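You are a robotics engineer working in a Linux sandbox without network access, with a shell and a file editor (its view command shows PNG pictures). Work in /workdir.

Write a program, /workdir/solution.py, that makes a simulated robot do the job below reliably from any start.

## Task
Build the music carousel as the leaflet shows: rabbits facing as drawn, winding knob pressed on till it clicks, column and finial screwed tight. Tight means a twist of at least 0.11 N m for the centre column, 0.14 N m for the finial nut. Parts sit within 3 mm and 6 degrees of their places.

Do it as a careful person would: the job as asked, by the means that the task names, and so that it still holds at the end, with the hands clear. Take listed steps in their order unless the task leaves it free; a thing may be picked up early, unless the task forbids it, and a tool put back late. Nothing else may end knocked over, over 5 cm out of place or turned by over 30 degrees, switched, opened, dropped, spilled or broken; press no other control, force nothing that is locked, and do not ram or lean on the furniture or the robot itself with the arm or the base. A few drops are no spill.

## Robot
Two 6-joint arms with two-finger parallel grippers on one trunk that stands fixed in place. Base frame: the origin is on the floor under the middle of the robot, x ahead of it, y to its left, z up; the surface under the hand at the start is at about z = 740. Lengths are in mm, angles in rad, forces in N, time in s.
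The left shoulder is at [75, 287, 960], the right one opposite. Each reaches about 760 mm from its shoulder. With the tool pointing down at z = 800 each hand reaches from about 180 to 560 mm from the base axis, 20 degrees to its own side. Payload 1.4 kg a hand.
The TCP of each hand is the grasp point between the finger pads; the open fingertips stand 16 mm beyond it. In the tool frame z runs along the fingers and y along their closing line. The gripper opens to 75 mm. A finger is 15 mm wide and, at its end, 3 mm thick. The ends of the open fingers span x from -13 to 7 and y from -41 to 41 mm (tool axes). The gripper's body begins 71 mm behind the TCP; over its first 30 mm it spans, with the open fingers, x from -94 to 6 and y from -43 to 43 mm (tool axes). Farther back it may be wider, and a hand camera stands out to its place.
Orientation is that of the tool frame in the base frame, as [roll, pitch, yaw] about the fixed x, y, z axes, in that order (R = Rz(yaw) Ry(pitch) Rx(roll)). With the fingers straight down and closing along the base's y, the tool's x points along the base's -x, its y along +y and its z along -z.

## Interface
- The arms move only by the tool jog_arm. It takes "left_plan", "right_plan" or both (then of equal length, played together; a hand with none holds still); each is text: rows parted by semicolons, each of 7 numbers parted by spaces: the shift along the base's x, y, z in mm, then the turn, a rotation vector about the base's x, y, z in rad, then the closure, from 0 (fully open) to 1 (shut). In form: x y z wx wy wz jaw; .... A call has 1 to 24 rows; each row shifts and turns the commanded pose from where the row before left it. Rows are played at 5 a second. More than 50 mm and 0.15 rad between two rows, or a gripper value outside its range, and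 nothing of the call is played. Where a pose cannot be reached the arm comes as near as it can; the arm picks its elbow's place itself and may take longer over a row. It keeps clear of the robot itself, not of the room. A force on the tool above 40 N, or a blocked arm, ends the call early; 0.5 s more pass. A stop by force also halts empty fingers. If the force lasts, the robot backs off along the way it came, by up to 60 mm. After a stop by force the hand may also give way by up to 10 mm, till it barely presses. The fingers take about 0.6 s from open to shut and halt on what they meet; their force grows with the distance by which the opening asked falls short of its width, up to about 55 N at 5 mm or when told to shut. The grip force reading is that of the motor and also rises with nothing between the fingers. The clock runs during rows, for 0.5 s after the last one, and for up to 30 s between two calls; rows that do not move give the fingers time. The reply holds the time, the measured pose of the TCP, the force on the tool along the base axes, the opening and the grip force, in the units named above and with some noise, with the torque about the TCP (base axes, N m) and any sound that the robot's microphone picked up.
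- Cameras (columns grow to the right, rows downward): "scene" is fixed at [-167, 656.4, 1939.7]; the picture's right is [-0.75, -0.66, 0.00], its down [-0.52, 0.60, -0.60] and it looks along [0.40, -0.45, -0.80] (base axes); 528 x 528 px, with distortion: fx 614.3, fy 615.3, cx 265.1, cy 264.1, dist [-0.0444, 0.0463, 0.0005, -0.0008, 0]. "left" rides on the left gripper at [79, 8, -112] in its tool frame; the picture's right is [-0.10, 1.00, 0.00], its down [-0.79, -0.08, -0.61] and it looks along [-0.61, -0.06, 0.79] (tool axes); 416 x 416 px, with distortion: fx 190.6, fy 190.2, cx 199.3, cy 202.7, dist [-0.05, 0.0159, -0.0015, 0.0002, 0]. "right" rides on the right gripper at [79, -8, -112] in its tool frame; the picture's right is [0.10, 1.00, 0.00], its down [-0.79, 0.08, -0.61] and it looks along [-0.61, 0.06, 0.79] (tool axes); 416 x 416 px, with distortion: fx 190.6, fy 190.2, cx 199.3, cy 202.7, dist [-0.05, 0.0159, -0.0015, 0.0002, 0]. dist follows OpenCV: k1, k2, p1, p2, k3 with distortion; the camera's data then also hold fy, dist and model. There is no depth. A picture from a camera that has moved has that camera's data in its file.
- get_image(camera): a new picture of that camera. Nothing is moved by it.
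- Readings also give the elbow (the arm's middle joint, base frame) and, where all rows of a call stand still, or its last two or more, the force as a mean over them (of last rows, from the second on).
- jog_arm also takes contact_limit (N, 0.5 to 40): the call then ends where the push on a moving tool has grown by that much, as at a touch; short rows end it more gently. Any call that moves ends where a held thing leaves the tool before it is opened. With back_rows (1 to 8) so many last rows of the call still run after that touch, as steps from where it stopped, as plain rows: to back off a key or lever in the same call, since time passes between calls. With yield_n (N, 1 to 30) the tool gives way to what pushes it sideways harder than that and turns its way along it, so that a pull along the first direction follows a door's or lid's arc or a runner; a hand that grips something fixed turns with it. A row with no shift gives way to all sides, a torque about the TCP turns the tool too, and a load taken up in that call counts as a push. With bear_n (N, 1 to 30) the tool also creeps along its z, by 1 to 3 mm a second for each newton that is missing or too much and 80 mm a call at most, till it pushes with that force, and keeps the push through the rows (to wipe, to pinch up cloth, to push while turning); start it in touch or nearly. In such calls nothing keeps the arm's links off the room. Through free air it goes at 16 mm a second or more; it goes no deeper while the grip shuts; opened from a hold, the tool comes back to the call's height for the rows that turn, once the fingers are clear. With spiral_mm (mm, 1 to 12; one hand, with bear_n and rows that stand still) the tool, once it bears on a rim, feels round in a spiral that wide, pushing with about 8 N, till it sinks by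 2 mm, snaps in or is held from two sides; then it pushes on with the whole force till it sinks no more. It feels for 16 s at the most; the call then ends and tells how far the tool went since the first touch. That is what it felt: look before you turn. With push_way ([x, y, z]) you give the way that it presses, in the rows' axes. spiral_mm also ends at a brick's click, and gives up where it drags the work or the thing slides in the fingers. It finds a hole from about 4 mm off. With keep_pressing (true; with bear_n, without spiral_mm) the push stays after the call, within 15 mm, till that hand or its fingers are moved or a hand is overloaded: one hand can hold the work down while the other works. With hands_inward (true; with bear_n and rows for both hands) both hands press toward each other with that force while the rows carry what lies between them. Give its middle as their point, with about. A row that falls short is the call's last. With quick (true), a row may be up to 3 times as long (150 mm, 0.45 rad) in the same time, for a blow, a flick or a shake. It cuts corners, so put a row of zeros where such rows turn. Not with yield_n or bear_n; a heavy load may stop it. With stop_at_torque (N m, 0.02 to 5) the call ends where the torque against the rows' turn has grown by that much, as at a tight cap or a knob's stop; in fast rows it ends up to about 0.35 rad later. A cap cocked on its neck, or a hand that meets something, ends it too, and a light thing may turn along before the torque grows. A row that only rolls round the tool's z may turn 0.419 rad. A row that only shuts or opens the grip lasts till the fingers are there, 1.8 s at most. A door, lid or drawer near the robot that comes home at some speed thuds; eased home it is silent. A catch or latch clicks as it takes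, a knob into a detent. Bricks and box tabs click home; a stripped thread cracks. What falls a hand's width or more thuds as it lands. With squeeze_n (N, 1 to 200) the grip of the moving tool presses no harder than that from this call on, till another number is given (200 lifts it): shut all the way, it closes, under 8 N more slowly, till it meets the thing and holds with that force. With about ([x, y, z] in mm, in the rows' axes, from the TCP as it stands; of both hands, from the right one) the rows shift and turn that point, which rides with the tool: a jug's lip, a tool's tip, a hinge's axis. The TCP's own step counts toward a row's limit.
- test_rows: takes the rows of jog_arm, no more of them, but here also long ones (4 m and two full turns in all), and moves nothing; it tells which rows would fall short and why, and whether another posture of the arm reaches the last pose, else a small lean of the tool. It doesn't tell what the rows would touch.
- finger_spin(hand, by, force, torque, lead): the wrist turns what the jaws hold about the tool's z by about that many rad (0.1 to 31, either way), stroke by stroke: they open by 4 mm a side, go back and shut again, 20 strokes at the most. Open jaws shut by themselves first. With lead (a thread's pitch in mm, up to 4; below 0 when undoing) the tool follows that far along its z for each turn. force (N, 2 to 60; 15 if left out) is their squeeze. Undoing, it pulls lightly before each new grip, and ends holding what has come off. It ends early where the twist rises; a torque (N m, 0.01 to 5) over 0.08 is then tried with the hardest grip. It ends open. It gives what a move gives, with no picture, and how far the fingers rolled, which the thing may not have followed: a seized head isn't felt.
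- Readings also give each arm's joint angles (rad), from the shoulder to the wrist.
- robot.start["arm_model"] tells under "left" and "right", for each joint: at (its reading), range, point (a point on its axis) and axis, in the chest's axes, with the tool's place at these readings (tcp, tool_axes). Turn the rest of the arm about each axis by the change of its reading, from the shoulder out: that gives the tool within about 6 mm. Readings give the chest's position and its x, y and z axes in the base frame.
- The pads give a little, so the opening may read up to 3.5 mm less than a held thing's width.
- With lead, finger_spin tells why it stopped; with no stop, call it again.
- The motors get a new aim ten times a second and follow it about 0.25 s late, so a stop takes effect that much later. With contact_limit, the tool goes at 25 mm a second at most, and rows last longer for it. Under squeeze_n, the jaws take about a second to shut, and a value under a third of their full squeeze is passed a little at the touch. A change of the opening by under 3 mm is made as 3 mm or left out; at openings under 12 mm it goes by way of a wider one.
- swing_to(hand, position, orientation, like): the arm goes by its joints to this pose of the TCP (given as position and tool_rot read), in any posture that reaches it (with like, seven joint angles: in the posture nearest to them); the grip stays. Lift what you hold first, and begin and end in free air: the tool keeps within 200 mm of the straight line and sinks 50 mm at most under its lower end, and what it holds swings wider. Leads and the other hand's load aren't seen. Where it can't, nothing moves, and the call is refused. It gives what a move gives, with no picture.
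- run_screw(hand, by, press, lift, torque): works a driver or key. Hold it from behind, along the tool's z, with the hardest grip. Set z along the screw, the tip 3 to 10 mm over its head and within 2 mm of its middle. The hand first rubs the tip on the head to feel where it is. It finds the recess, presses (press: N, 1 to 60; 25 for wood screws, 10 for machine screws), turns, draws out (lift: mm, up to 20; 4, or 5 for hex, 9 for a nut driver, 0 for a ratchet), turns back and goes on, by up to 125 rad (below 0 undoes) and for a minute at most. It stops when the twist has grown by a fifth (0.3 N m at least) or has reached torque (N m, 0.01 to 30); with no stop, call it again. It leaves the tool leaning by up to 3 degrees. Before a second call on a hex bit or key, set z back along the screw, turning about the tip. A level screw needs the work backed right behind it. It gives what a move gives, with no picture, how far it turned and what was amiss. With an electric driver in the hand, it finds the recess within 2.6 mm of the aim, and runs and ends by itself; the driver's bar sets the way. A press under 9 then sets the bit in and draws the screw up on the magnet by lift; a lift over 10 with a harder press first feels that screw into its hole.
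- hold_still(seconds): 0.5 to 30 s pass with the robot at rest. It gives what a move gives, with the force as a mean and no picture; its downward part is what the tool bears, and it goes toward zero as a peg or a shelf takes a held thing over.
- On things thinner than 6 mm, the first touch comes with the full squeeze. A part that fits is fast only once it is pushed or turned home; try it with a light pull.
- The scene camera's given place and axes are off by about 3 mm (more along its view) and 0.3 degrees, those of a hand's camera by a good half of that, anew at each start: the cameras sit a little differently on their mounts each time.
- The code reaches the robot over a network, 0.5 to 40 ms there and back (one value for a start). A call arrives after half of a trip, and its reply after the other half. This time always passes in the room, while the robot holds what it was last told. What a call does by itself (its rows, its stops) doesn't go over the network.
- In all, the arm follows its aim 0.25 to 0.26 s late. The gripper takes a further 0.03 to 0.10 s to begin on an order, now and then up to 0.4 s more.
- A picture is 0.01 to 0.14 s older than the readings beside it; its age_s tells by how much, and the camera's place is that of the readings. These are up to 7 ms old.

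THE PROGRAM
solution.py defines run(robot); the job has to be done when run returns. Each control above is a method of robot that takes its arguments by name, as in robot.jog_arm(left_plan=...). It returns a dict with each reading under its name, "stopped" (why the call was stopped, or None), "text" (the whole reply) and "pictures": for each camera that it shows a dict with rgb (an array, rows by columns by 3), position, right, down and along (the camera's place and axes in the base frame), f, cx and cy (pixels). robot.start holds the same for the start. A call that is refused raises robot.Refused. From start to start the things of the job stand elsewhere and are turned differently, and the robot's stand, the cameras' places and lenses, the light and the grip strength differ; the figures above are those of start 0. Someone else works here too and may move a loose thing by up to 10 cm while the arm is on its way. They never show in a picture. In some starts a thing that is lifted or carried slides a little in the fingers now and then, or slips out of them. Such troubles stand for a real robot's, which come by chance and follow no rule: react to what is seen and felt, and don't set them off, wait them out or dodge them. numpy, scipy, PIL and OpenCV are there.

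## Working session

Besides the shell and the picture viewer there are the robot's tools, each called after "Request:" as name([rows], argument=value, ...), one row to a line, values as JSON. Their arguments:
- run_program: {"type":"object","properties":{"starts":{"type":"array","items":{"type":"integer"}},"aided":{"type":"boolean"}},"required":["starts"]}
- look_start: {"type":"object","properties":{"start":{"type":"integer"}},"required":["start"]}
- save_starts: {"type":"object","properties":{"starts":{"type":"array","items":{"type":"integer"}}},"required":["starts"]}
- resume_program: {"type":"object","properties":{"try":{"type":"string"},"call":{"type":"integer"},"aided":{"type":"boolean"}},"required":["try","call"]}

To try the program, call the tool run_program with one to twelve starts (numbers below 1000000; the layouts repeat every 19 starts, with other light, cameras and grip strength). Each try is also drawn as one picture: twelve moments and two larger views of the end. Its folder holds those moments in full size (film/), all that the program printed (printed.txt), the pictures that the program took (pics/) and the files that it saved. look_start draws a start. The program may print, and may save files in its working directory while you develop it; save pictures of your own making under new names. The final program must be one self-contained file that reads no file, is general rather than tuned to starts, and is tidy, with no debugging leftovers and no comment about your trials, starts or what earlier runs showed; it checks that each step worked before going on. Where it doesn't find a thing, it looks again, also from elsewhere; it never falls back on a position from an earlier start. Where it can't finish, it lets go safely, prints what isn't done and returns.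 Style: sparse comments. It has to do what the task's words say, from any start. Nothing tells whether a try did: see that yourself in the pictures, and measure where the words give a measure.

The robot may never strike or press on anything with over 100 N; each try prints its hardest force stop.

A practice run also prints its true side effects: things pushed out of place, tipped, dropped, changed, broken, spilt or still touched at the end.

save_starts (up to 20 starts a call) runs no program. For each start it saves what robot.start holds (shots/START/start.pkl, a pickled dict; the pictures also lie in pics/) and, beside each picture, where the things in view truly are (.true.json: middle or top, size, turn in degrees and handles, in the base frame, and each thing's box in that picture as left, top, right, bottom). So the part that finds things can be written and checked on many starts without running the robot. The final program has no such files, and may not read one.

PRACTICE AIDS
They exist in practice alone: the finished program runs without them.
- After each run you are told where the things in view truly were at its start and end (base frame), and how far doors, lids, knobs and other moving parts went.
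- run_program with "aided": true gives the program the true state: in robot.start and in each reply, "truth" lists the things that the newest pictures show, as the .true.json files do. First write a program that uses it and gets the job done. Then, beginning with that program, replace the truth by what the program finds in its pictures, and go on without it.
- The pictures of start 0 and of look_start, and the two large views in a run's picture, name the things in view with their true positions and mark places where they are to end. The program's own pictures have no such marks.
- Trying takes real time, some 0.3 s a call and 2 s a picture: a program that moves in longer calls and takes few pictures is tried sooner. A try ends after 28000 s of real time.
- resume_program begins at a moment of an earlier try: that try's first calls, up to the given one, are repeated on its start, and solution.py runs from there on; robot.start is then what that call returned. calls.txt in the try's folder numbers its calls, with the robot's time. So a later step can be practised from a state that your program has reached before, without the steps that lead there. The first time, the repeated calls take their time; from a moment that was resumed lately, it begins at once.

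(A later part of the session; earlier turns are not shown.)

```bash
cd /workdir && cat dev/p8_job.py
```

```text
# ---------------------------------------------------------------- the job

# How a part is held: its width there, where the fingers close, how low their tips go, and how hard they press.
HOLDS = {
    "case": (8, (91, 0), 22, 25),
    "movement": (6, (0, 0), 34, 40), "large gear": (18.4, (0, 0), 5.5, 25), "small gear": (15.8, (0, 0), 5.5, 25),
    "deck": (25.7, SPINDLE, 12.3, 30), "tree": (22.6, (0, 0), 17, 25), "knob": (22.2, (0, 0), 4, 25),
    "turntable": (22, (0, 0), 8, 30), "column": (21.8, (0, 0), 50, 30), "rabbit": (10, (0, 0), 23, 35),
    "pole": (7.2, (0, 0), 50, 50), "canopy": (22.4, (0, 0), 25.5, 30), "finial": (20.6, (0, 0), 2.5, 30),
}
# How a part that lies on its side is held, best first: its width there, how far off its axis, and how far along it.
SIDE_HOLDS = {
    "movement": [(6, 0, z) for z in (45, 36)], "tree": [(22.6, 0, z) for z in (27, 22, 32)], "knob": [(22.2, 0, 9)],
    "rabbit": [(8.5, 6, 40), (8.5, 6, 42), (8.5, 6, 44), (24.2, 0, 5)], "finial": [(20.6, 0, 6)],
    "column": [(21.8, 0, z) for z in (58, 66, 44, 28, 10)], "pole": [(7.2, 0, z) for z in (54, 61, 44, 33, 20, 8)],
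}
# How far above its seat a part first meets it, and above which height it isn't down.
ENTRIES = {
    "movement": (4.6, 2.4), "large gear": (64, 4), "small gear": (14, 4), "deck": (50, 2.8), "tree": (8, 3.5),
    "knob": (12.5, 5), "turntable": (30, 3.5), "column": (8, 4), "rabbit": (7, 3), "pole": (10.4, 4),
    "canopy": (43, 3), "finial": (3, 1.8),
}
# Where a part is aimed, try after try: ahead, to the left and turned.
AIMS = ((0, 0, 0), (0, 0, 0), (1.3, 0, 1), (-1.3, 0, -1), (0, 1.2, -1), (0, -1.2, 1), (2.4, 0, 0), (-2.4, 0, 0))
TIGHT = {"column": 0.11, "finial": 0.14}
FREE_TURNING = ("tree", "knob", "column", "pole", "finial")
SLIDE = np.array([1, 0.2, 3, 0.5 * DEG, 3 * DEG, 4 * DEG])
CREEP = np.array([0.15, 0.05, 0.15, 0.1 * DEG, 0.35 * DEG, 0.3 * DEG])
Way = namedtuple("Way", "cost arm hold width seat", defaults=(np.inf, None, None, None, None))


def hold_pose(x, y, floor, yaw, tilt):
    """The tool's pose in a part's frame, with the pads' ends on the line x, y and their lowest corner at floor."""
    R = tool_axes(yaw, tilt)
    low = (np.array([(FRONT, 0, 14), (2, 0, TIP), (-4, 0, TIP), (-19, 0, 0)]) @ R.T)[:, 2].min()
    return pose(R, [*((x, y) - (R @ [-1.5, 0, 10])[:2]), floor - low])


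def opening_for(T, width):
    return width + (9 if lies(T) else 14)


def side_holds(kind, T):
    heading, lowest = np.arctan2(T[1, 2], T[0, 2]), apply(T, SHAPES[kind].outline)[:, 2].min()
    for rank, (width, aside, place) in enumerate(SIDE_HOLDS[kind]):
        x, y, z = apply(T, [aside, 0, place])
        rolls = (0, -14, 14) if width > 20 and kind != "rabbit" else (0,)
        for roll, yaw, tilt in product(rolls, (0, np.pi), (-38, -32, -15, 0, 14, 25, 34)):
            hold = (inv(T) @ at(x, y, z, heading) @ pose(rot([roll * DEG, 0, 0]), np.zeros(3))
                    @ hold_pose(0, 0, -min(z - lowest - 1, 7 - abs(roll) / 5), yaw, tilt * DEG))
            P = apply(hold, gripper_points(width + 4))
            covered = kind != "rabbit" or ((np.abs(P[:, 1]) < 3) & (P[:, 2] < 38)).any()
            if covered and SHAPES[kind].distance(P).min() > 0:
                yield hold, width, (tilt / 30) ** 2 + (roll / 8) ** 2 + rank / 2


def holds_for(kind, T):
    """The ways to hold a part that is at T: the tool's pose on it, the width between the fingers and a cost."""
    width, (x, y), floor, _ = HOLDS[kind]
    if kind == "case":
        return [(hold_pose(side * x, y, floor, np.pi / 2, tilt * DEG), width, (tilt / 15) ** 2 + (y / 50) ** 2)
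                for side in (-1, 1) for y in (-40, -20, 0) for tilt in (0, 10, 20, 30)]
    if lies(T):
        return list(side_holds(kind, T))
    yaws, shifts = ((0, 180), (0, -5, 5)) if kind == "rabbit" else (range(0, 360, 15), (0,))
    return [(hold_pose(x + shift, y, floor, yaw * DEG, tilt * DEG), width, (tilt / 14) ** 2 + (shift / 8) ** 2)
            for yaw in yaws for shift in shifts for tilt in range(-28, 43, 7)]


def turned(parent, local, step=30):
    """A seat, turned every way about its axis."""
    return [Thing("seat", parent, local @ at(yaw=turn * DEG)) for turn in range(0, 360, step)]


def heading_of(tool):
    return np.arctan2(-tool[1, 0], -tool[0, 0])


def base_of(arm):
    return np.array([60, -300 * SIDE[arm.hand], 0])


def strain(arm, T, lift):
    """How awkward it is for an arm to be at T and above it."""
    q = np.array([joints(arm.hand, above(T, h)) for h in (0, lift)])
    room = np.minimum(q - LOW, HIGH - q).min(0)
    if room.min() < 0.01:
        return np.inf
    return 12 * (np.maximum(0.37 - room, 0) ** 2).sum() + 0.35 * q[0, 5] ** 2 + q[0, 4] ** 2


class Job:
    def __init__(self, robot):
        self.robot, self.world = robot, World()
        self.arms = [Arm(robot, self.world, hand) for hand in SIDE]
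        self.scene = self.world.enrol(Thing("camera", None, View(robot.start["pictures"]["scene"]).given),
                                      spread(3.5, 4, 0.3, 0.3))
        self.parts, self.bodies, self.known, self.origins = {}, [], [], {}
        self.ends = table_ends(self.first_views())
        for name in ("case", *LAYOUT):
            body = self.world.enrol(Thing(name, None, at(z=TABLE)), np.zeros(6))
            self.bodies.append(body)
            for kind, x, y in LAYOUT.get(name, ()):
                part = self.world.enrol(Thing(kind, body, at(x, y, 5)), spread(0.4, yaw=0.5))
                self.parts.setdefault(kind, []).append(part)
        self.case = self.bodies[0]

    def first_views(self):
        return [(view, view.given) for view in map(View, self.robot.start["pictures"].values())]

    # -------- moving about

    def nearest(self, spot):
        return min(self.arms, key=lambda arm: norm((spot - base_of(arm))[:2]))

    def travel(self, arm, T, margin=18):
        """Goes to T over whatever stands between."""
        P, start = gripper_points(max(arm.opening, 75 * (1 - arm.jaw))), arm.pose()
        if arm.held:
            P = np.vstack([P, apply(arm.held.local, arm.held.shape.outline)])
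        for height in np.arange(min(start[2, 3], T[2, 3]), 1060, 12):
            ends = [above(end, max(height - end[2, 3], 0)) for end in (start, T)]
            a, b = (reach(arm.hand, end, PADS) for end in ends)
            count = int(norm(start[:3, 3] - T[:3, 3]) / 20 + np.abs(a - b).max() / 0.3) + 2
            if all(self.world.clearance(apply(forward(arm.hand, a + (b - a) * u), P), [arm.held]) > margin
                   for u in np.linspace(0, 1, count)):
                break
        up = arm.straight(start, ends[0], 20) if height > start[2, 3] + 1 else []
        down = arm.straight(ends[1], T, 16) if height > T[2, 3] + 1 else []
        arm.follow(up + arm.arc(a, b) + down)

    def park(self, arm):
        """Draws an arm in and turns it aside, but not past the table's end."""
        fits = [a for a in np.arange(0, 1.5, 0.05) if 285 * np.sin(a) + 48 * np.cos(a) < self.ends[arm.hand] - 340]
        heading = -SIDE[arm.hand] * max(fits, default=0)
        T = pose(tool_axes(heading, 0), base_of(arm) + [175 * np.cos(heading), 175 * np.sin(heading), 985])
        if norm(gap(T, arm.pose())[:3]) > 25:
            self.travel(arm, T)

    def open_wide(self, arm):
        while self.world.clearance(apply(arm.pose(), gripper_points(75))) < 10 and arm.pose()[2, 3] < 960:
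            arm.line(above(arm.pose(), 30), 9)
        arm.jaw = 0.0

    def settle(self, arm, goal, point, within, pace=6.0):
        """Moves till a point of the tool lies where goal() wants it, going by the readings."""
        for _ in range(3):
            arm.line(goal(), pace, point)
            miss = apply(goal(), point) - apply(arm.pose(), point)
            log("  settle", miss)
            if norm(miss * [1, 1, 0.4]) < within:
                break
        if norm(miss) > 12:
            raise Trouble(f"the {arm.hand} arm doesn't get to where it should")

    def align(self, arm, goal, point, within, tries=3):
        """The same, going by pictures."""
        for _ in range(tries):
            self.settle(arm, goal, point, 0.8 * within)
            self.look(arm)
            miss = apply(goal(), point) - apply(arm.pose(), point)
            log("align", miss)
            if norm(miss * [1, 1, 0.4]) < within:
                break

    # -------- seeing

    def look(self, arm, ignored=None):
        """Takes a picture, and follows what has been pushed aside or has slid in the fingers."""
        view = arm.look(ignored=ignored)
        sight = (view, arm.camera, arm.gripper)
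        for body in self.bodies:
            shown, seen = self.world.matched(body)
            if body.parent is None and shown > 150 and seen < 0.45 * shown:
                log("poor", body.kind, shown, seen)
                if not self.world.recheck(*sight, body, spread(5, yaw=4), 1.4) and seen < 0.25 * shown:
                    self.world.recheck(*sight, body, spread(30, yaw=12), 2)
        if arm.held and arm.held.seen < 0.4 and arm.held.kind != "pole":
            self.world.recheck(*sight, arm.held, SLIDE, 1.8, 0.55, PADS)
        return view

    def overview(self):
        for arm in self.arms:
            self.park(arm)
        return View(self.robot.get_image(camera="scene")["pictures"]["scene"])

    def survey(self):
        log("ends", self.ends)
        view = self.overview()
        for body in self.bodies:
            self.find(body, view, self.first_views())

    def fits(self, body, view, camera, screens, cameras, sigma):
        """Whether a picture bears out where the pictures of cameras put the case or a tray."""
        saved = self.world.save()
        self.world.put(body, None, locate(self.world.family(body), cameras), sigma)
        self.world.observe(view, camera, self.world.family(body), screens)
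        shown, seen = self.world.matched(body)
        log("located", body.kind, body.local[:2, 3], yaw_of(body.local) / DEG, shown, seen)
        if seen > 0.55 * shown + 10:
            return True
        self.world.restore(saved)
        return False

    def find(self, body, view, others):
        """Finds the case or a tray in the scene camera's picture, or else looks for it with the hands."""
        scene = [(view, self.scene.pose())]
        if (self.fits(body, view, self.scene, (), scene, spread(10, yaw=3))
                or self.fits(body, view, self.scene, (), scene + others, spread(20, yaw=7))):
            return
        guess = locate(self.world.family(body), scene + others)[:3, 3]
        for spot in (guess, *([500, y, TABLE] for y in (0, -300, 300, -600))):
            arm = self.nearest(spot)
            if abs(spot[1]) < self.ends[arm.hand] - 150:
                self.ready(arm, spot)
                self.travel(arm, self.viewpoint(arm, spot, 0, 0.3, 1000))
                view = arm.look()
                if self.fits(body, view, arm.camera, arm.gripper, [(view, arm.camera.pose())], spread(14, yaw=5)):
                    return
        raise Trouble(f"the {body.kind} can't be found")

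    def viewpoint(self, arm, spot, turn=0.0, tilt=0.0, z=950):
        """A pose from which a spot shows between the fingers, from a side that is turned off the arm's way."""
        base = base_of(arm)
        heading = np.arctan2(*(spot - base)[1::-1]) + turn
        way = (spot - base)[:2] - 50 * np.array([np.cos(heading), np.sin(heading)])
        out = np.clip(norm(way), 190, 400)
        tilt += np.clip((norm(way) - out) / 250, 0, 0.4)
        T = pose(tool_axes(heading, tilt), base + [*(out * unit(way)), z])
        while self.world.clearance(apply(T, gripper_points(75))) < 25:
            T = above(T, 10)
        return T

    def beside(self, arm, part):
        """A pose from which a part shows from another side than now."""
        T = above(arm.pose(), 15)
        pivot = at(*part.pose()[:3, 3])
        ways = [pivot @ at(yaw=turn) @ inv(pivot) @ T for turn in (-0.9, -0.6, 0.6, 0.9)] + [T]
        return min(ways, key=lambda U: min(strain(arm, U, 0), 50) + 20 * (U is T))

    def ready(self, arm, spot):
        """Clears the way for an arm. At its first use it views the kit from three sides, which shows its errors."""
        for other in self.arms:
            if other is not arm:
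                self.park(other)
        if arm not in self.known:
            for turn, tilt, z in ((0, 0, 950), (0.5, 0.25, 930), (-0.5, 0.1, 910)):
                self.travel(arm, self.viewpoint(arm, spot, turn, tilt, z))
                arm.look(calibrate=True)
            self.known.append(arm)

    # -------- taking hold

    def choose(self, part, start, seats, rise):
        """The arm, hold and seat that are easiest to reach at both ends and leave the gripper clear."""
        def crowding(T, hold, opening):
            P = gripper_points(opening)
            room = min(self.world.clearance(apply(above(T @ hold, h), P), [part]) for h in (3 * lies(T), 15))
            return 3 * max(4 - room, 0) + 0.05 * max(12 - room, 0) if room > 0.5 else np.inf

        def hidden(way):
            T = way.seat.pose()
            sight = np.linspace(T[:3, 3], (T @ way.hold @ way.arm.mount)[:3, 3], 25) + [0, 0, 12]
            return part.kind == "pole" and self.world.clearance(sight, [part, way.seat.parent]) < 6
        best = Way()
        firsts = [Way(cost + strain(arm, start @ hold, 25 if lies(start) else 60), arm, hold, width)
                  for hold, width, cost in holds_for(part.kind, start) for arm in self.arms]
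        for cost, arm, hold, width, _ in sorted(firsts, key=lambda way: way.cost):
            if cost >= best.cost:
                break
            ways = [Way(cost + 1.5 * strain(arm, seat.pose() @ hold, rise), arm, hold, width, seat) for seat in seats]
            ways = sorted((way for way in ways if way.cost < best.cost), key=lambda way: way.cost)
            tight = crowding(start, hold, opening_for(start, width)) if ways else 0
            for way in ways:
                if way.cost + tight < best.cost:
                    total = way.cost + max(tight, crowding(way.seat.pose(), hold, width + 6)) + 2 * hidden(way)
                    best = way._replace(cost=total) if total < best.cost else best
        return best

    def confirm(self, arm, part):
        """Checks that a part is where it's expected. It, or its tray, may have been pushed a little."""
        self.world.loosen(part, spread(1, yaw=1))
        view = self.look(arm)
        sight = (view, arm.camera, arm.gripper)
        log("seen", part.kind, part.seen, part.shown, Comparison(view, arm, part).presence(part.pose()))
        if part.seen < 0.4 and part.parent in self.bodies:
            self.world.recheck(*sight, part.parent, spread(8, yaw=3), 1.25)
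        if part.seen < 0.4 and not self.world.recheck(*sight, part, spread(6, yaw=10), 1.6):
            if Comparison(view, arm, part).presence(part.pose()) < (0.3 if part.seen < 0.15 else 0):
                raise Trouble(f"the {part.kind} isn't where it was")
< truncated lines 293-450 >
....parent)
        view = self.look(arm)
        if part.seen < 0.5:
            log("aside", part.seen, part.shown, Comparison(view, arm, part).presence(part.pose()))
            self.travel(arm, self.beside(arm, part))
            view = self.look(arm)
        if part.seen < 0.5:
            self.world.recheck(view, arm.camera, arm.gripper, part, spread(2.5, 4, 6, 8), 1.5, 0.5)
        off = gap(part.local, local)
        log("placed", part.kind, off * [1, 1, 1, 57, 57, 57], part.seen, part.shown, Comparison(view, arm, part).presence(part.pose()))
        if part.seen < 0.4 and part.seen + Comparison(view, arm, part).presence(part.pose()) < 0.4:
            raise Trouble(f"the {part.kind} has left its seat")
        ray = unit(part.pose()[:3, 3] - arm.camera.pose()[:3, 3]) @ seat.parent.pose()[:3, :3]
        if off[2] > down + 0.5 or norm(np.cross(off[:3], ray)) > 3.5 or lean(part.local) > 7 * DEG:
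            raise Trouble(f"the {part.kind} isn't down in its seat")
        if part.kind == "turntable" and abs(off[5]) > 4 * DEG:
            raise Trouble("the turntable is turned")
        self.world.put(part, seat.parent, local, spread(0.5, 0.4, 1.5 if part.kind == "pole" else 0.5, 2.5))
        self.world.observe(view, arm.camera, [part], arm.gripper)

    def mount(self, part, parent, local):
        entry, down = ENTRIES[part.kind]
        seats = turned(parent, local, 30 if part.kind in FREE_TURNING else 360)
        if lies(part.pose()) and part.kind not in ("knob", "finial"):
            self.stand_up(part)
        way = self.plan(part, seats, entry + 20)
        self.carry(part, way, entry)
        self.insert(way.arm, way.seat, entry, down)
        if part.kind == "knob":
            self.press_home(way.arm)
        if part.kind == "pole":
            self.straighten(way.arm, parent)
        self.leave(way.arm, way.seat, down)
        if part.kind == "knob" and not way.arm.clicked:
            raise Trouble("the knob hasn't clicked")

    def screw_on(self, part, parent, local):
        now = inv(parent.pose()) @ part.pose()
        off = now[:3, 3] - local[:3, 3]
        if norm(off[:2]) < 2.5 and -9 < off[2] < 2.5 and lean(now) < 7 * DEG:
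            self.world.put(part, parent, above(local, off[2]), spread(0.5, 1, 0.5))
        else:
            self.mount(part, parent, local)
        self.tighten(part)

    def tighten(self, part):
        """Turns a part clockwise, stroke by stroke, till the fingers slip on it at more than the twist asked for."""
        width, floor = HOLDS[part.kind][0], {"column": 50, "finial": 3.5}[part.kind]
        arm = self.nearest(part.pose()[:3, 3])
        self.ready(arm, part.pose()[:3, 3])
        heading = np.arctan2(*(part.pose()[:3, 3] - base_of(arm))[1::-1])
        squeeze, idle = 30, None

        def grasp(turn, height=0.0):
            return pose(tool_axes(heading - turn, 0), apply(part.pose(), [0, 0, floor + TIP + height]))

        def stroke(a, b, push=0.0):
            load = np.array([0, 0, -push, 0, 0, 0])
            turns = np.linspace(a, b, int(abs(b - a) / 0.143) + 2)[1:]
            return [(reach(arm.hand, grasp(turn), PADS), load) for turn in turns]
        arm.jaw = 1 - (width + 14) / 75
        self.travel(arm, grasp(-1.65, 45))
        for count in range(20):
            self.align(arm, lambda: grasp(-1.65), PADS, 1.3, 2)
            arm.grip(0, squeeze)
            log("stroke", count, arm.opening, part.local[:3, 3], part.seen)
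            if abs(arm.opening - width + 1) > 3:
                raise Trouble(f"the {part.kind} isn't between the fingers")
            arm.touching, turn = True, -1.65
            while turn < 1.3:
                free = arm.follow(stroke(turn, 1.6, 1), 1, stop_at_torque=0.17)
                turn = wrap(heading - heading_of(arm.pose()))
                log("turned", turn, free, arm.reply[arm.hand + "_moment"], (arm.pose() - grasp(turn))[:3, 3])
                if idle is None:
                    idle = np.clip(arm.twist(), 0.03, 0.08)
                    log("idle", idle)
                if free and arm.reply[arm.hand + "_moment"][2] < idle + 0.08:
                    break
                for _ in range(4):
                    arm.follow(stroke(turn, turn + 0.05) + stroke(turn + 0.05, turn + 0.1))
                    turn, twist = turn + 0.1, arm.twist()
                    log("twist", twist, squeeze, arm.reply[arm.hand + "_grasp_force"])
                    if twist > idle + 0.02 + 1.15 * TIGHT[part.kind]:
                        arm.relax()
                        arm.grip(width + 14)
                        arm.line(above(arm.pose(), 45), 9)
                        self.world.loosen(self.case, spread(2, yaw=3))
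                        self.look(arm)
                        log("tight", part.local[:3, 3], part.seen)
                        return
                    if twist < idle + 0.05:
                        break
                    squeeze += 9
                    arm.grip(0, squeeze)
            arm.relax()
            arm.grip(width + 14)
            self.world.loosen(part, spread(0.1, 0.7, 0.3))
            arm.follow(stroke(turn, -1.65))
        raise Trouble(f"the {part.kind} doesn't come tight")

    # -------- putting things right

    def free_spots(self, part):
        """The free pieces of the trays, the handiest first."""
        disc = np.array([(u * np.cos(a), u * np.sin(a), 12) for a in np.arange(16) * np.pi / 8
                         for u in np.linspace(5, part.shape.ball[1] + 8, 5)])
        spots = [(tray, at(x, y, 5)) for tray in self.bodies[1:] for x in range(-100, 101, 25)
                 for y in range(-90, 91, 30)]

        def effort(tray, spot):
            places = (tray.pose() @ spot)[:3, 3], part.pose()[:3, 3]
            return min(sum(norm((place - base_of(arm))[:2]) for place in places) for arm in self.arms)
        found = []
        for tray, spot in sorted(spots, key=lambda s: effort(*s)):
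            if (all(other is not tray or norm(U - spot) > 60 for other, U in found) and len(found) < 5
                    and self.world.clearance(apply(tray.pose() @ spot, disc), [part]) > 5):
                found.append((tray, spot))
        return found

    def stands(self, part):
        """Where a part can be stood upright: in an empty cup, or on a free piece of a tray."""
        spots = [(tray, at(x, y, 5)) for tray in self.bodies[1:] for kind, x, y in LAYOUT[tray.kind] if kind == part.kind
                 and self.world.clearance(apply(tray.pose(), [[x, y, 25]]), [part]) > 3]
        if part.kind not in ("tree", "pole"):
            spots = self.free_spots(part)
        return [seat for tray, spot in spots for seat in turned(tray, spot, 30)]

    def stand_up(self, part):
        stands = self.stands(part)
        if part.kind == "pole":
            ends = [part.pose(), part.pose() @ pose(rot([np.pi, 0, 0]), 2 * part.shape.ball[0])]
            T = min(ends, key=lambda T: self.choose(part, T, stands, 30).cost)
            self.world.put(part, None, T, spread(1, 0.7, 1, 2), apply(T, part.shape.ball[0]))
        self.put_by(part, self.plan(part, stands, 30))

    def plan(self, part, seats, rise):
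        """The way to carry a part to one of the seats. Where that helps, the part is first put down turned."""
        direct = self.choose(part, part.pose(), seats, rise)
        best, T = Way(direct.cost - 4), pose(flat(part.pose()[:3, :3]), np.zeros(3))
        T[:3, 3] = -np.r_[apply(T, part.shape.ball[0])[:2], apply(T, part.shape.outline)[:, 2].min()]
        for tray, spot in self.free_spots(part) if direct.cost > 14 else ():
            for stand in turned(tray, spot, 30):
                stand.local = stand.local @ T
                first = self.choose(part, part.pose(), [stand], 30)
                if first.cost < best.cost:
                    total = first.cost + self.choose(part, stand.pose(), seats, rise).cost
                    best = first._replace(cost=total) if total < best.cost else best
            if best.cost < 18:
                break
        if best.arm:
            self.put_by(part, best)
            direct = self.choose(part, part.pose(), seats, rise)
        if not direct.arm:
            raise Trouble(f"there is no way to carry the {part.kind}")
        return direct

    def put_by(self, part, way):
        self.carry(part, way, 12)
        self.put_down(way.arm, way.seat)
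        way.arm.line(above(way.arm.pose(), 45), 9)
        if not self.sighted(way.arm, part, [part.pose()]):
            raise Trouble(f"the {part.kind} hasn't stayed where it was put")

    def put_down(self, arm, seat):
        try:
            self.insert(arm, seat, 13, 3)
        finally:
            if arm.held:
                self.release(arm, seat.parent, seat.local, spread(2, 0.5, 1, 4))

    def back_off(self, arm):
        """Lifts a hand away. What it still holds goes back to where it came from."""
        arm.touching = False
        if arm.held is self.case:
            self.set_down_case(arm)
        elif arm.held:
            arm.line(above(arm.pose(), 15), 5)
            origin = self.origins[arm.held]
            self.travel(arm, above(origin.pose() @ inv(arm.held.local), 32))
            self.look(arm)
            self.put_down(arm, origin)
        elif arm.jaw == 1:
            arm.grip(arm.opening + 10)
        if self.world.clearance(apply(arm.pose(), gripper_points(arm.opening))) < 30:
            arm.line(above(arm.pose(), 50), 9)

    def sighted(self, arm, part, guesses):
        """Views the place of the first guess from three sides, and tells whether the part was found there."""
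        was, middle, comparisons = part.pose(), part.shape.ball[0], []
        spot = apply(guesses[0], middle)
        self.world.put(part, None, guesses[0], np.zeros(6))
        self.open_wide(arm)
        for turn in (0.85, 0, -0.85):
            self.travel(arm, self.viewpoint(arm, spot, turn, 0, spot[2] + 60))
            comparisons.append(Comparison(self.look(arm, part), arm, part))
        guesses = guesses + [T for c in comparisons for T in c.guesses(guesses[:1], part.kind in SIDE_HOLDS)]
        T = identify(self.world, part, comparisons, [T for T in guesses if norm(apply(T, middle) - spot) < 45])
        log("sighted", part.kind, T is not None and (apply(T, middle), lean(T) / DEG))
        if T is None:
            self.world.put(part, None, was, np.zeros(6))
        else:
            self.world.put(part, None, T, spread(1, 0.7, 1, 2), apply(T, middle))
        return T is not None

    def seek(self, part):
        """Looks for a part: where it was last and where it came from, then farther and farther off."""
        places = [part.pose(), self.origins.get(part, part).pose()]
        ys = [body.pose()[1, 3] for body in self.bodies]
        left, right = max(ys) + 190, min(ys) - 190
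        near = [T[:3, 3] for T in places]
        far = [np.array([x, y, TABLE]) for x in (290, 430, 560) for y in np.arange(right + 60, left - 30, 150)]
        far.sort(key=lambda spot: sum(norm(spot - place) for place in near))
        self.world.put(part, None, at(), np.zeros(6))
        middle, refuted = part.shape.ball[0], []
        for turn, spot in [(turn, spot) for turn in (0, 0.7) for spot in near] + [(0, spot) for spot in far]:
            arm = self.nearest(spot)
            for _ in range(3 if abs(spot[1]) < self.ends[arm.hand] - 100 else 0):
                self.ready(arm, spot)
                self.open_wide(arm)
                self.travel(arm, self.viewpoint(arm, spot, turn, 0, 900))
                view = self.look(arm)
                guesses = [T for T in Comparison(view, arm, part).guesses(places, part.kind in SIDE_HOLDS)
                           if right < T[1, 3] < left and all(norm(apply(T, middle) - p) > 25 for p in refuted)]
                log("guesses", [(apply(T, middle).round(), round(lean(T) / DEG)) for T in guesses[:3]])
                if not guesses:
                    break
                if self.sighted(arm, part, guesses):
                    return
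                refuted.append(apply(guesses[0], middle))
        self.world.put(part, None, places[0], np.zeros(6))
        raise Trouble(f"the {part.kind} can't be found")

    def recover(self, part):
        """Frees the hands, and finds the case, the trays and the part anew."""
        for arm in self.arms:
            self.back_off(arm)
        view = self.overview()
        for body in self.bodies:
            self.world.observe(view, self.scene, self.world.family(body))
            shown, seen = self.world.matched(body)
            log("check", body.kind, shown, seen)
            if seen < 0.4 * shown + 10:
                self.find(body, view, [])
        if part is not self.case:
            self.seek(part)

    def attempt(self, step, part, *place):
        for tries in range(5):
            try:
                if tries:
                    self.recover(part)
                return step(part, *place)
            except Trouble as trouble:
                log("TROUBLE", trouble)
                if tries == 4:
                    raise

    def withdraw(self):
        """Puts back what a hand holds, or else lets go of it where it is, and takes the hands away."""
        for arm in self.arms:
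            for move in (self.back_off, self.let_go, self.park):
                try:
                    move(arm)
                except (Trouble, self.robot.Refused) as trouble:
                    print(f"While the hands were being freed, {trouble}.")

    def let_go(self, arm):
        if arm.held:
            room = self.world.clearance(apply(arm.held.pose(), arm.held.shape.outline), [arm.held])
            arm.line(above(arm.pose(), -max(room - 3, 0)), 4)
            self.release(arm, None, arm.held.pose(), np.zeros(6))
            arm.line(above(arm.pose(), 50), 9)

    def steps(self):
        P = self.parts
        case, deck, table, canopy = self.case, P["deck"][0], P["turntable"][0], P["canopy"][0]
        yield self.draw_case, case
        yield self.mount, P["movement"][0], case, at(*SHAFT, 8)
        yield self.mount, P["large gear"][0], case, at(*SPINDLE, 26)
        yield self.mount, P["small gear"][0], case, at(*PIN, 26)
        yield self.mount, deck, case, at(0, 0, 38)
        for tree, place in zip(P["tree"], TREES):
            yield self.mount, tree, deck, at(*place, 11)
        yield self.mount, P["knob"][0], deck, at(*SHAFT, 14)
        yield self.mount, table, deck, at(*SPINDLE, 22)
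        yield self.screw_on, P["column"][0], deck, at(*SPINDLE, 44)
        for rabbit, saddle in zip(P["rabbit"], SADDLES):
            yield self.mount, rabbit, table, saddle @ pose(rot([4 * DEG, 0, 0]), [0, 0, 6])
        for pole, socket in zip(P["pole"], SOCKETS):
            yield self.mount, pole, table, socket @ at(z=6)
        yield self.mount, canopy, deck, at(*SPINDLE, 92)
        yield self.screw_on, P["finial"][0], canopy, at(z=41.5)
```

```bash
cd /workdir && sed -n 288,455p dev/p8_job.py
```

```text
        if part.seen < 0.4 and part.parent in self.bodies:
            self.world.recheck(*sight, part.parent, spread(8, yaw=3), 1.25)
        if part.seen < 0.4 and not self.world.recheck(*sight, part, spread(6, yaw=10), 1.6):
            if Comparison(view, arm, part).presence(part.pose()) < (0.3 if part.seen < 0.15 else 0):
                raise Trouble(f"the {part.kind} isn't where it was")

    def take(self, part, way):
        _, arm, hold, width, _ = way

        def goal(height=0.0):
            return above(part.pose() @ hold, height)
        outline = apply(part.pose(), part.shape.outline) - goal()[:3, 3]
        clear = outline[np.hypot(*outline.T[:2]) < 50, 2].max() + TIP
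        self.ready(arm, part.pose()[:3, 3])
        arm.jaw = 1 - opening_for(part.pose(), width) / 75
        self.travel(arm, goal(clear + 30))
        self.confirm(arm, part)
        if strain(arm, goal(), 10) == np.inf:
            raise Trouble(f"the {part.kind} is out of reach")
        self.settle(arm, lambda: goal(clear + 4), PADS, 3.5, 10)
        self.align(arm, lambda: goal(0.5), PADS, 1.4)
        arm.grip(0, HOLDS[part.kind][3])
        if abs(arm.opening - width + 1) > 3:
            raise Trouble(f"the {part.kind} isn't between the fingers")
        self.world.loosen(part, spread(0.7, tilt=1 if part.kind == "pole" else 0.2, yaw=1))
        arm.imprint = Imprint(arm.look(), arm.camera.pose(), self.world.things + arm.gripper, part)
        local, planned = inv(arm.pose()) @ part.pose(), inv(hold)
        log("grip", arm.opening, width, gap(local, planned) * [1, 1, 1, 57, 57, 57], part.seen)
        local = pose(rot(gap(local, planned)[3:] * [0, 1, 0]) @ planned[:3, :3], local[:3, 3])
        local[1, 3] = planned[1, 3]
        self.origins[part] = Thing("seat", part.parent, part.local)
        self.world.put(part, arm, local, np.array([0.3, 0.2, 0.3, 0.5 * DEG, 0.8 * DEG, 1.0 * DEG]), PADS)
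        arm.held, arm.width = part, arm.opening

    def release(self, arm, parent, local, sigma):
        arm.relax()
        part, arm.held = arm.held, None
        self.world.put(part, parent, local, sigma)
        arm.grip(arm.opening + (7 if part.kind == "rabbit" else 10))

    def draw_case(self, case):
        """Slides the case, by a wall, to where the hands can stand upright over it."""
        T, trays = self.case.pose(), self.bodies[1:]
        outline = self.case.shape.outline[::3] * [1, 1, 0] + [0, 0, 8]

        def effort(p):
            far = [min(max(norm((tray.pose()[:3, 3] - base_of(arm))[:2]) - 450, 0) ** 2 / 4
                       + max(norm(p - base_of(arm)[:2]) - 385, 0) ** 2 for arm in self.arms) for tray in trays]
            return far[0] + 2 * far[1] + 3 * norm(p - T[:2, 3])
        spots = [np.array([x, y]) for x in np.arange(335, 470, 15) for y in T[1, 3] + np.arange(-120, 121, 10)]
        for spot in sorted(spots, key=effort):
            if effort(spot) > effort(T[:2, 3]) - 1500:
                return
            if all(self.world.clearance(apply(at(*(spot + u * (T[:2, 3] - spot)), TABLE, yaw_of(T)), outline)
                                        + [0, 0, 2], [self.case]) > 9 for u in (0, 0.2, 0.4, 0.6)):
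                break
        log("spot", spot)
        goal = Thing("seat", None, at(*spot, TABLE, yaw_of(T)))
        way = self.choose(self.case, T, [goal], 40)
        arm, hold = way.arm, way.hold
        if not arm:
            raise Trouble("the case is out of reach")
        self.take(self.case, way)
        arm.touching = True
        arm.line(goal.pose() @ hold, 12)
        beyond = np.clip(gap(goal.pose() @ hold, arm.pose())[:2], -25, 25)
        arm.line(at(*beyond) @ goal.pose() @ hold, 8)
        self.set_down_case(arm)
        arm.line(above(arm.pose(), 70), 14)
        self.look(arm)
        log("case", self.case.pose()[:3, 3], yaw_of(self.case.pose()) / DEG, self.case.seen)

    def set_down_case(self, arm):
        T = upright(self.case.pose())
        T[2, 3] = TABLE
        self.release(arm, None, T, spread(4, yaw=3))

    # -------- fitting a part

    def unsettle(self, base):
        """Allows for the play of what takes a part. The turntable turns and rocks at a touch."""
        if base:
            self.world.loosen(base, spread(0.2, 0.1, 1, 1.8) if base.kind == "turntable" else spread(0.12, yaw=0.07))

    def carry(self, part, way, entry):
        _, arm, hold, _, seat = way
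        log("way", part.kind, way.cost, arm.hand, *[np.r_[np.arcsin((T @ hold)[2, 0]) / -DEG, joints(arm.hand, T @ hold)].round(1)
                                                     for T in (part.pose(), seat.pose())])
        self.take(part, way)
        arm.line(above(arm.pose(), 22), 6)
        self.look(arm)
        log("held", part.seen, part.shown, gap(part.local, inv(hold)) * [1, 1, 1, 57, 57, 57], arm.opening)
        self.world.loosen(part, CREEP, PADS)
        self.unsettle(seat.parent)
        self.world.loosen(self.case, spread(0.5, yaw=0.3))
        self.travel(arm, above(seat.pose() @ inv(part.local), entry + 20))
        self.look(arm)
        log("held", part.seen, part.shown, gap(part.local, inv(hold)) * [1, 1, 1, 57, 57, 57], arm.opening)

    def insert(self, arm, seat, entry, down):
        """Lowers the held part into its seat. Where it catches, it is jiggled, or lifted and aimed anew."""
        part = arm.held
        nose = (*HOLDS[part.kind][1], 0)
        level, arm.clicked = entry, False

        def goal(height, x=0.0, y=0.0, turn=0.0):
            heading = at(yaw=heading_of(arm.pose()))
            shift = at(*apply(heading, [x, y, height]))
            return shift @ seat.pose() @ at(*nose) @ at(yaw=turn * DEG) @ inv(at(*nose)) @ inv(part.local)

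        def miss():
            return apply(part.pose(), nose) - apply(seat.pose(), nose)
        for tries, aim in enumerate(AIMS):
            point, deep = apply(part.local, nose), max(level - 10, -1.5)
            self.align(arm, lambda: goal(level + 4, *aim), point, 0.9)
            arm.line(goal(deep, *aim), 1.7, point)
            log("entered", miss(), "level", level)
            if miss()[2] > max(level - 4, down / 2):
                arm.touching, deep = True, max(miss()[2] - 6, -4)
                arm.follow([(arm.solve(goal(deep, 3 * np.cos(a), 3 * np.sin(a)), point), np.zeros(6))
                            for a in np.arange(12) * np.pi / 4] + [(arm.solve(goal(deep), point), np.zeros(6))])
                arm.touching = False
                log("jiggled", miss())
            if deep > -1.5 and miss()[2] < level - 3.5:
                arm.line(goal(-1.5), 4, point, push=1)
            self.world.loosen(part, CREEP, PADS)
            self.unsettle(seat.parent)
            self.look(arm)
            log("down", miss(), part.seen, seat.parent and (gap(seat.parent.local, at())[3:] / DEG, round(float(seat.parent.seen), 2)))
            if miss()[2] < down + min(0.4 * tries, 1.2) and norm(miss()[:2]) < 4:
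                return
            level = min(miss()[2] + 2, entry) if down < miss()[2] and norm(miss()[:2]) < 4 else entry
            self.world.loosen(part, SLIDE / 4, PADS)
            self.unsettle(seat.parent)
            arm.line(above(arm.pose(), level + 4 - miss()[2]), 4, point)
        raise Trouble(f"the {part.kind} doesn't go in")

    def press_home(self, arm):
        T, point = arm.pose(), arm.held.local[:3, 3]
        arm.grip(0, 60)
        arm.touching = True
        for force in (9, 15, 21, 26, 30, 33):
            if not arm.clicked:
                arm.line(T, 2, point, push=force, rest=2)
                log("press", force, gap(arm.pose(), T)[:3], arm.force())
        arm.relax()

    def straighten(self, arm, table):
        """Turns the turntable back square with the case, by the pole that is held in it."""
        turn = yaw_of(table.local)
        if abs(turn) > 2.5 * DEG:
            pivot, arm.touching = at(*table.pose()[:3, 3]), True
            arm.line(pivot @ at(yaw=-turn) @ inv(pivot) @ arm.pose(), 1.5)
            self.world.put(table, table.parent, at(*table.local[:3, 3], turn / 3), spread(0.3, 0.3, 1, 2.5))
            self.look(arm)
            log("straightened", turn / DEG, yaw_of(table.local) / DEG)

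    def leave(self, arm, seat, down):
        """Lets go, and checks that the part has stayed in its seat."""
        part, local = arm.held, upright(seat.local)
        self.release(arm, seat.parent, local, spread(0.5, down / 2, 1.5, 2.5))
        arm.line(above(arm.pose(), 45), 9)
        self.unsettle(seat.parent)
        view = self.look(arm)
        if part.seen < 0.5:
            log("aside", part.seen, part.shown, Comparison(view, arm, part).presence(part.pose()))
            self.travel(arm, self.beside(arm, part))
            view = self.look(arm)
```

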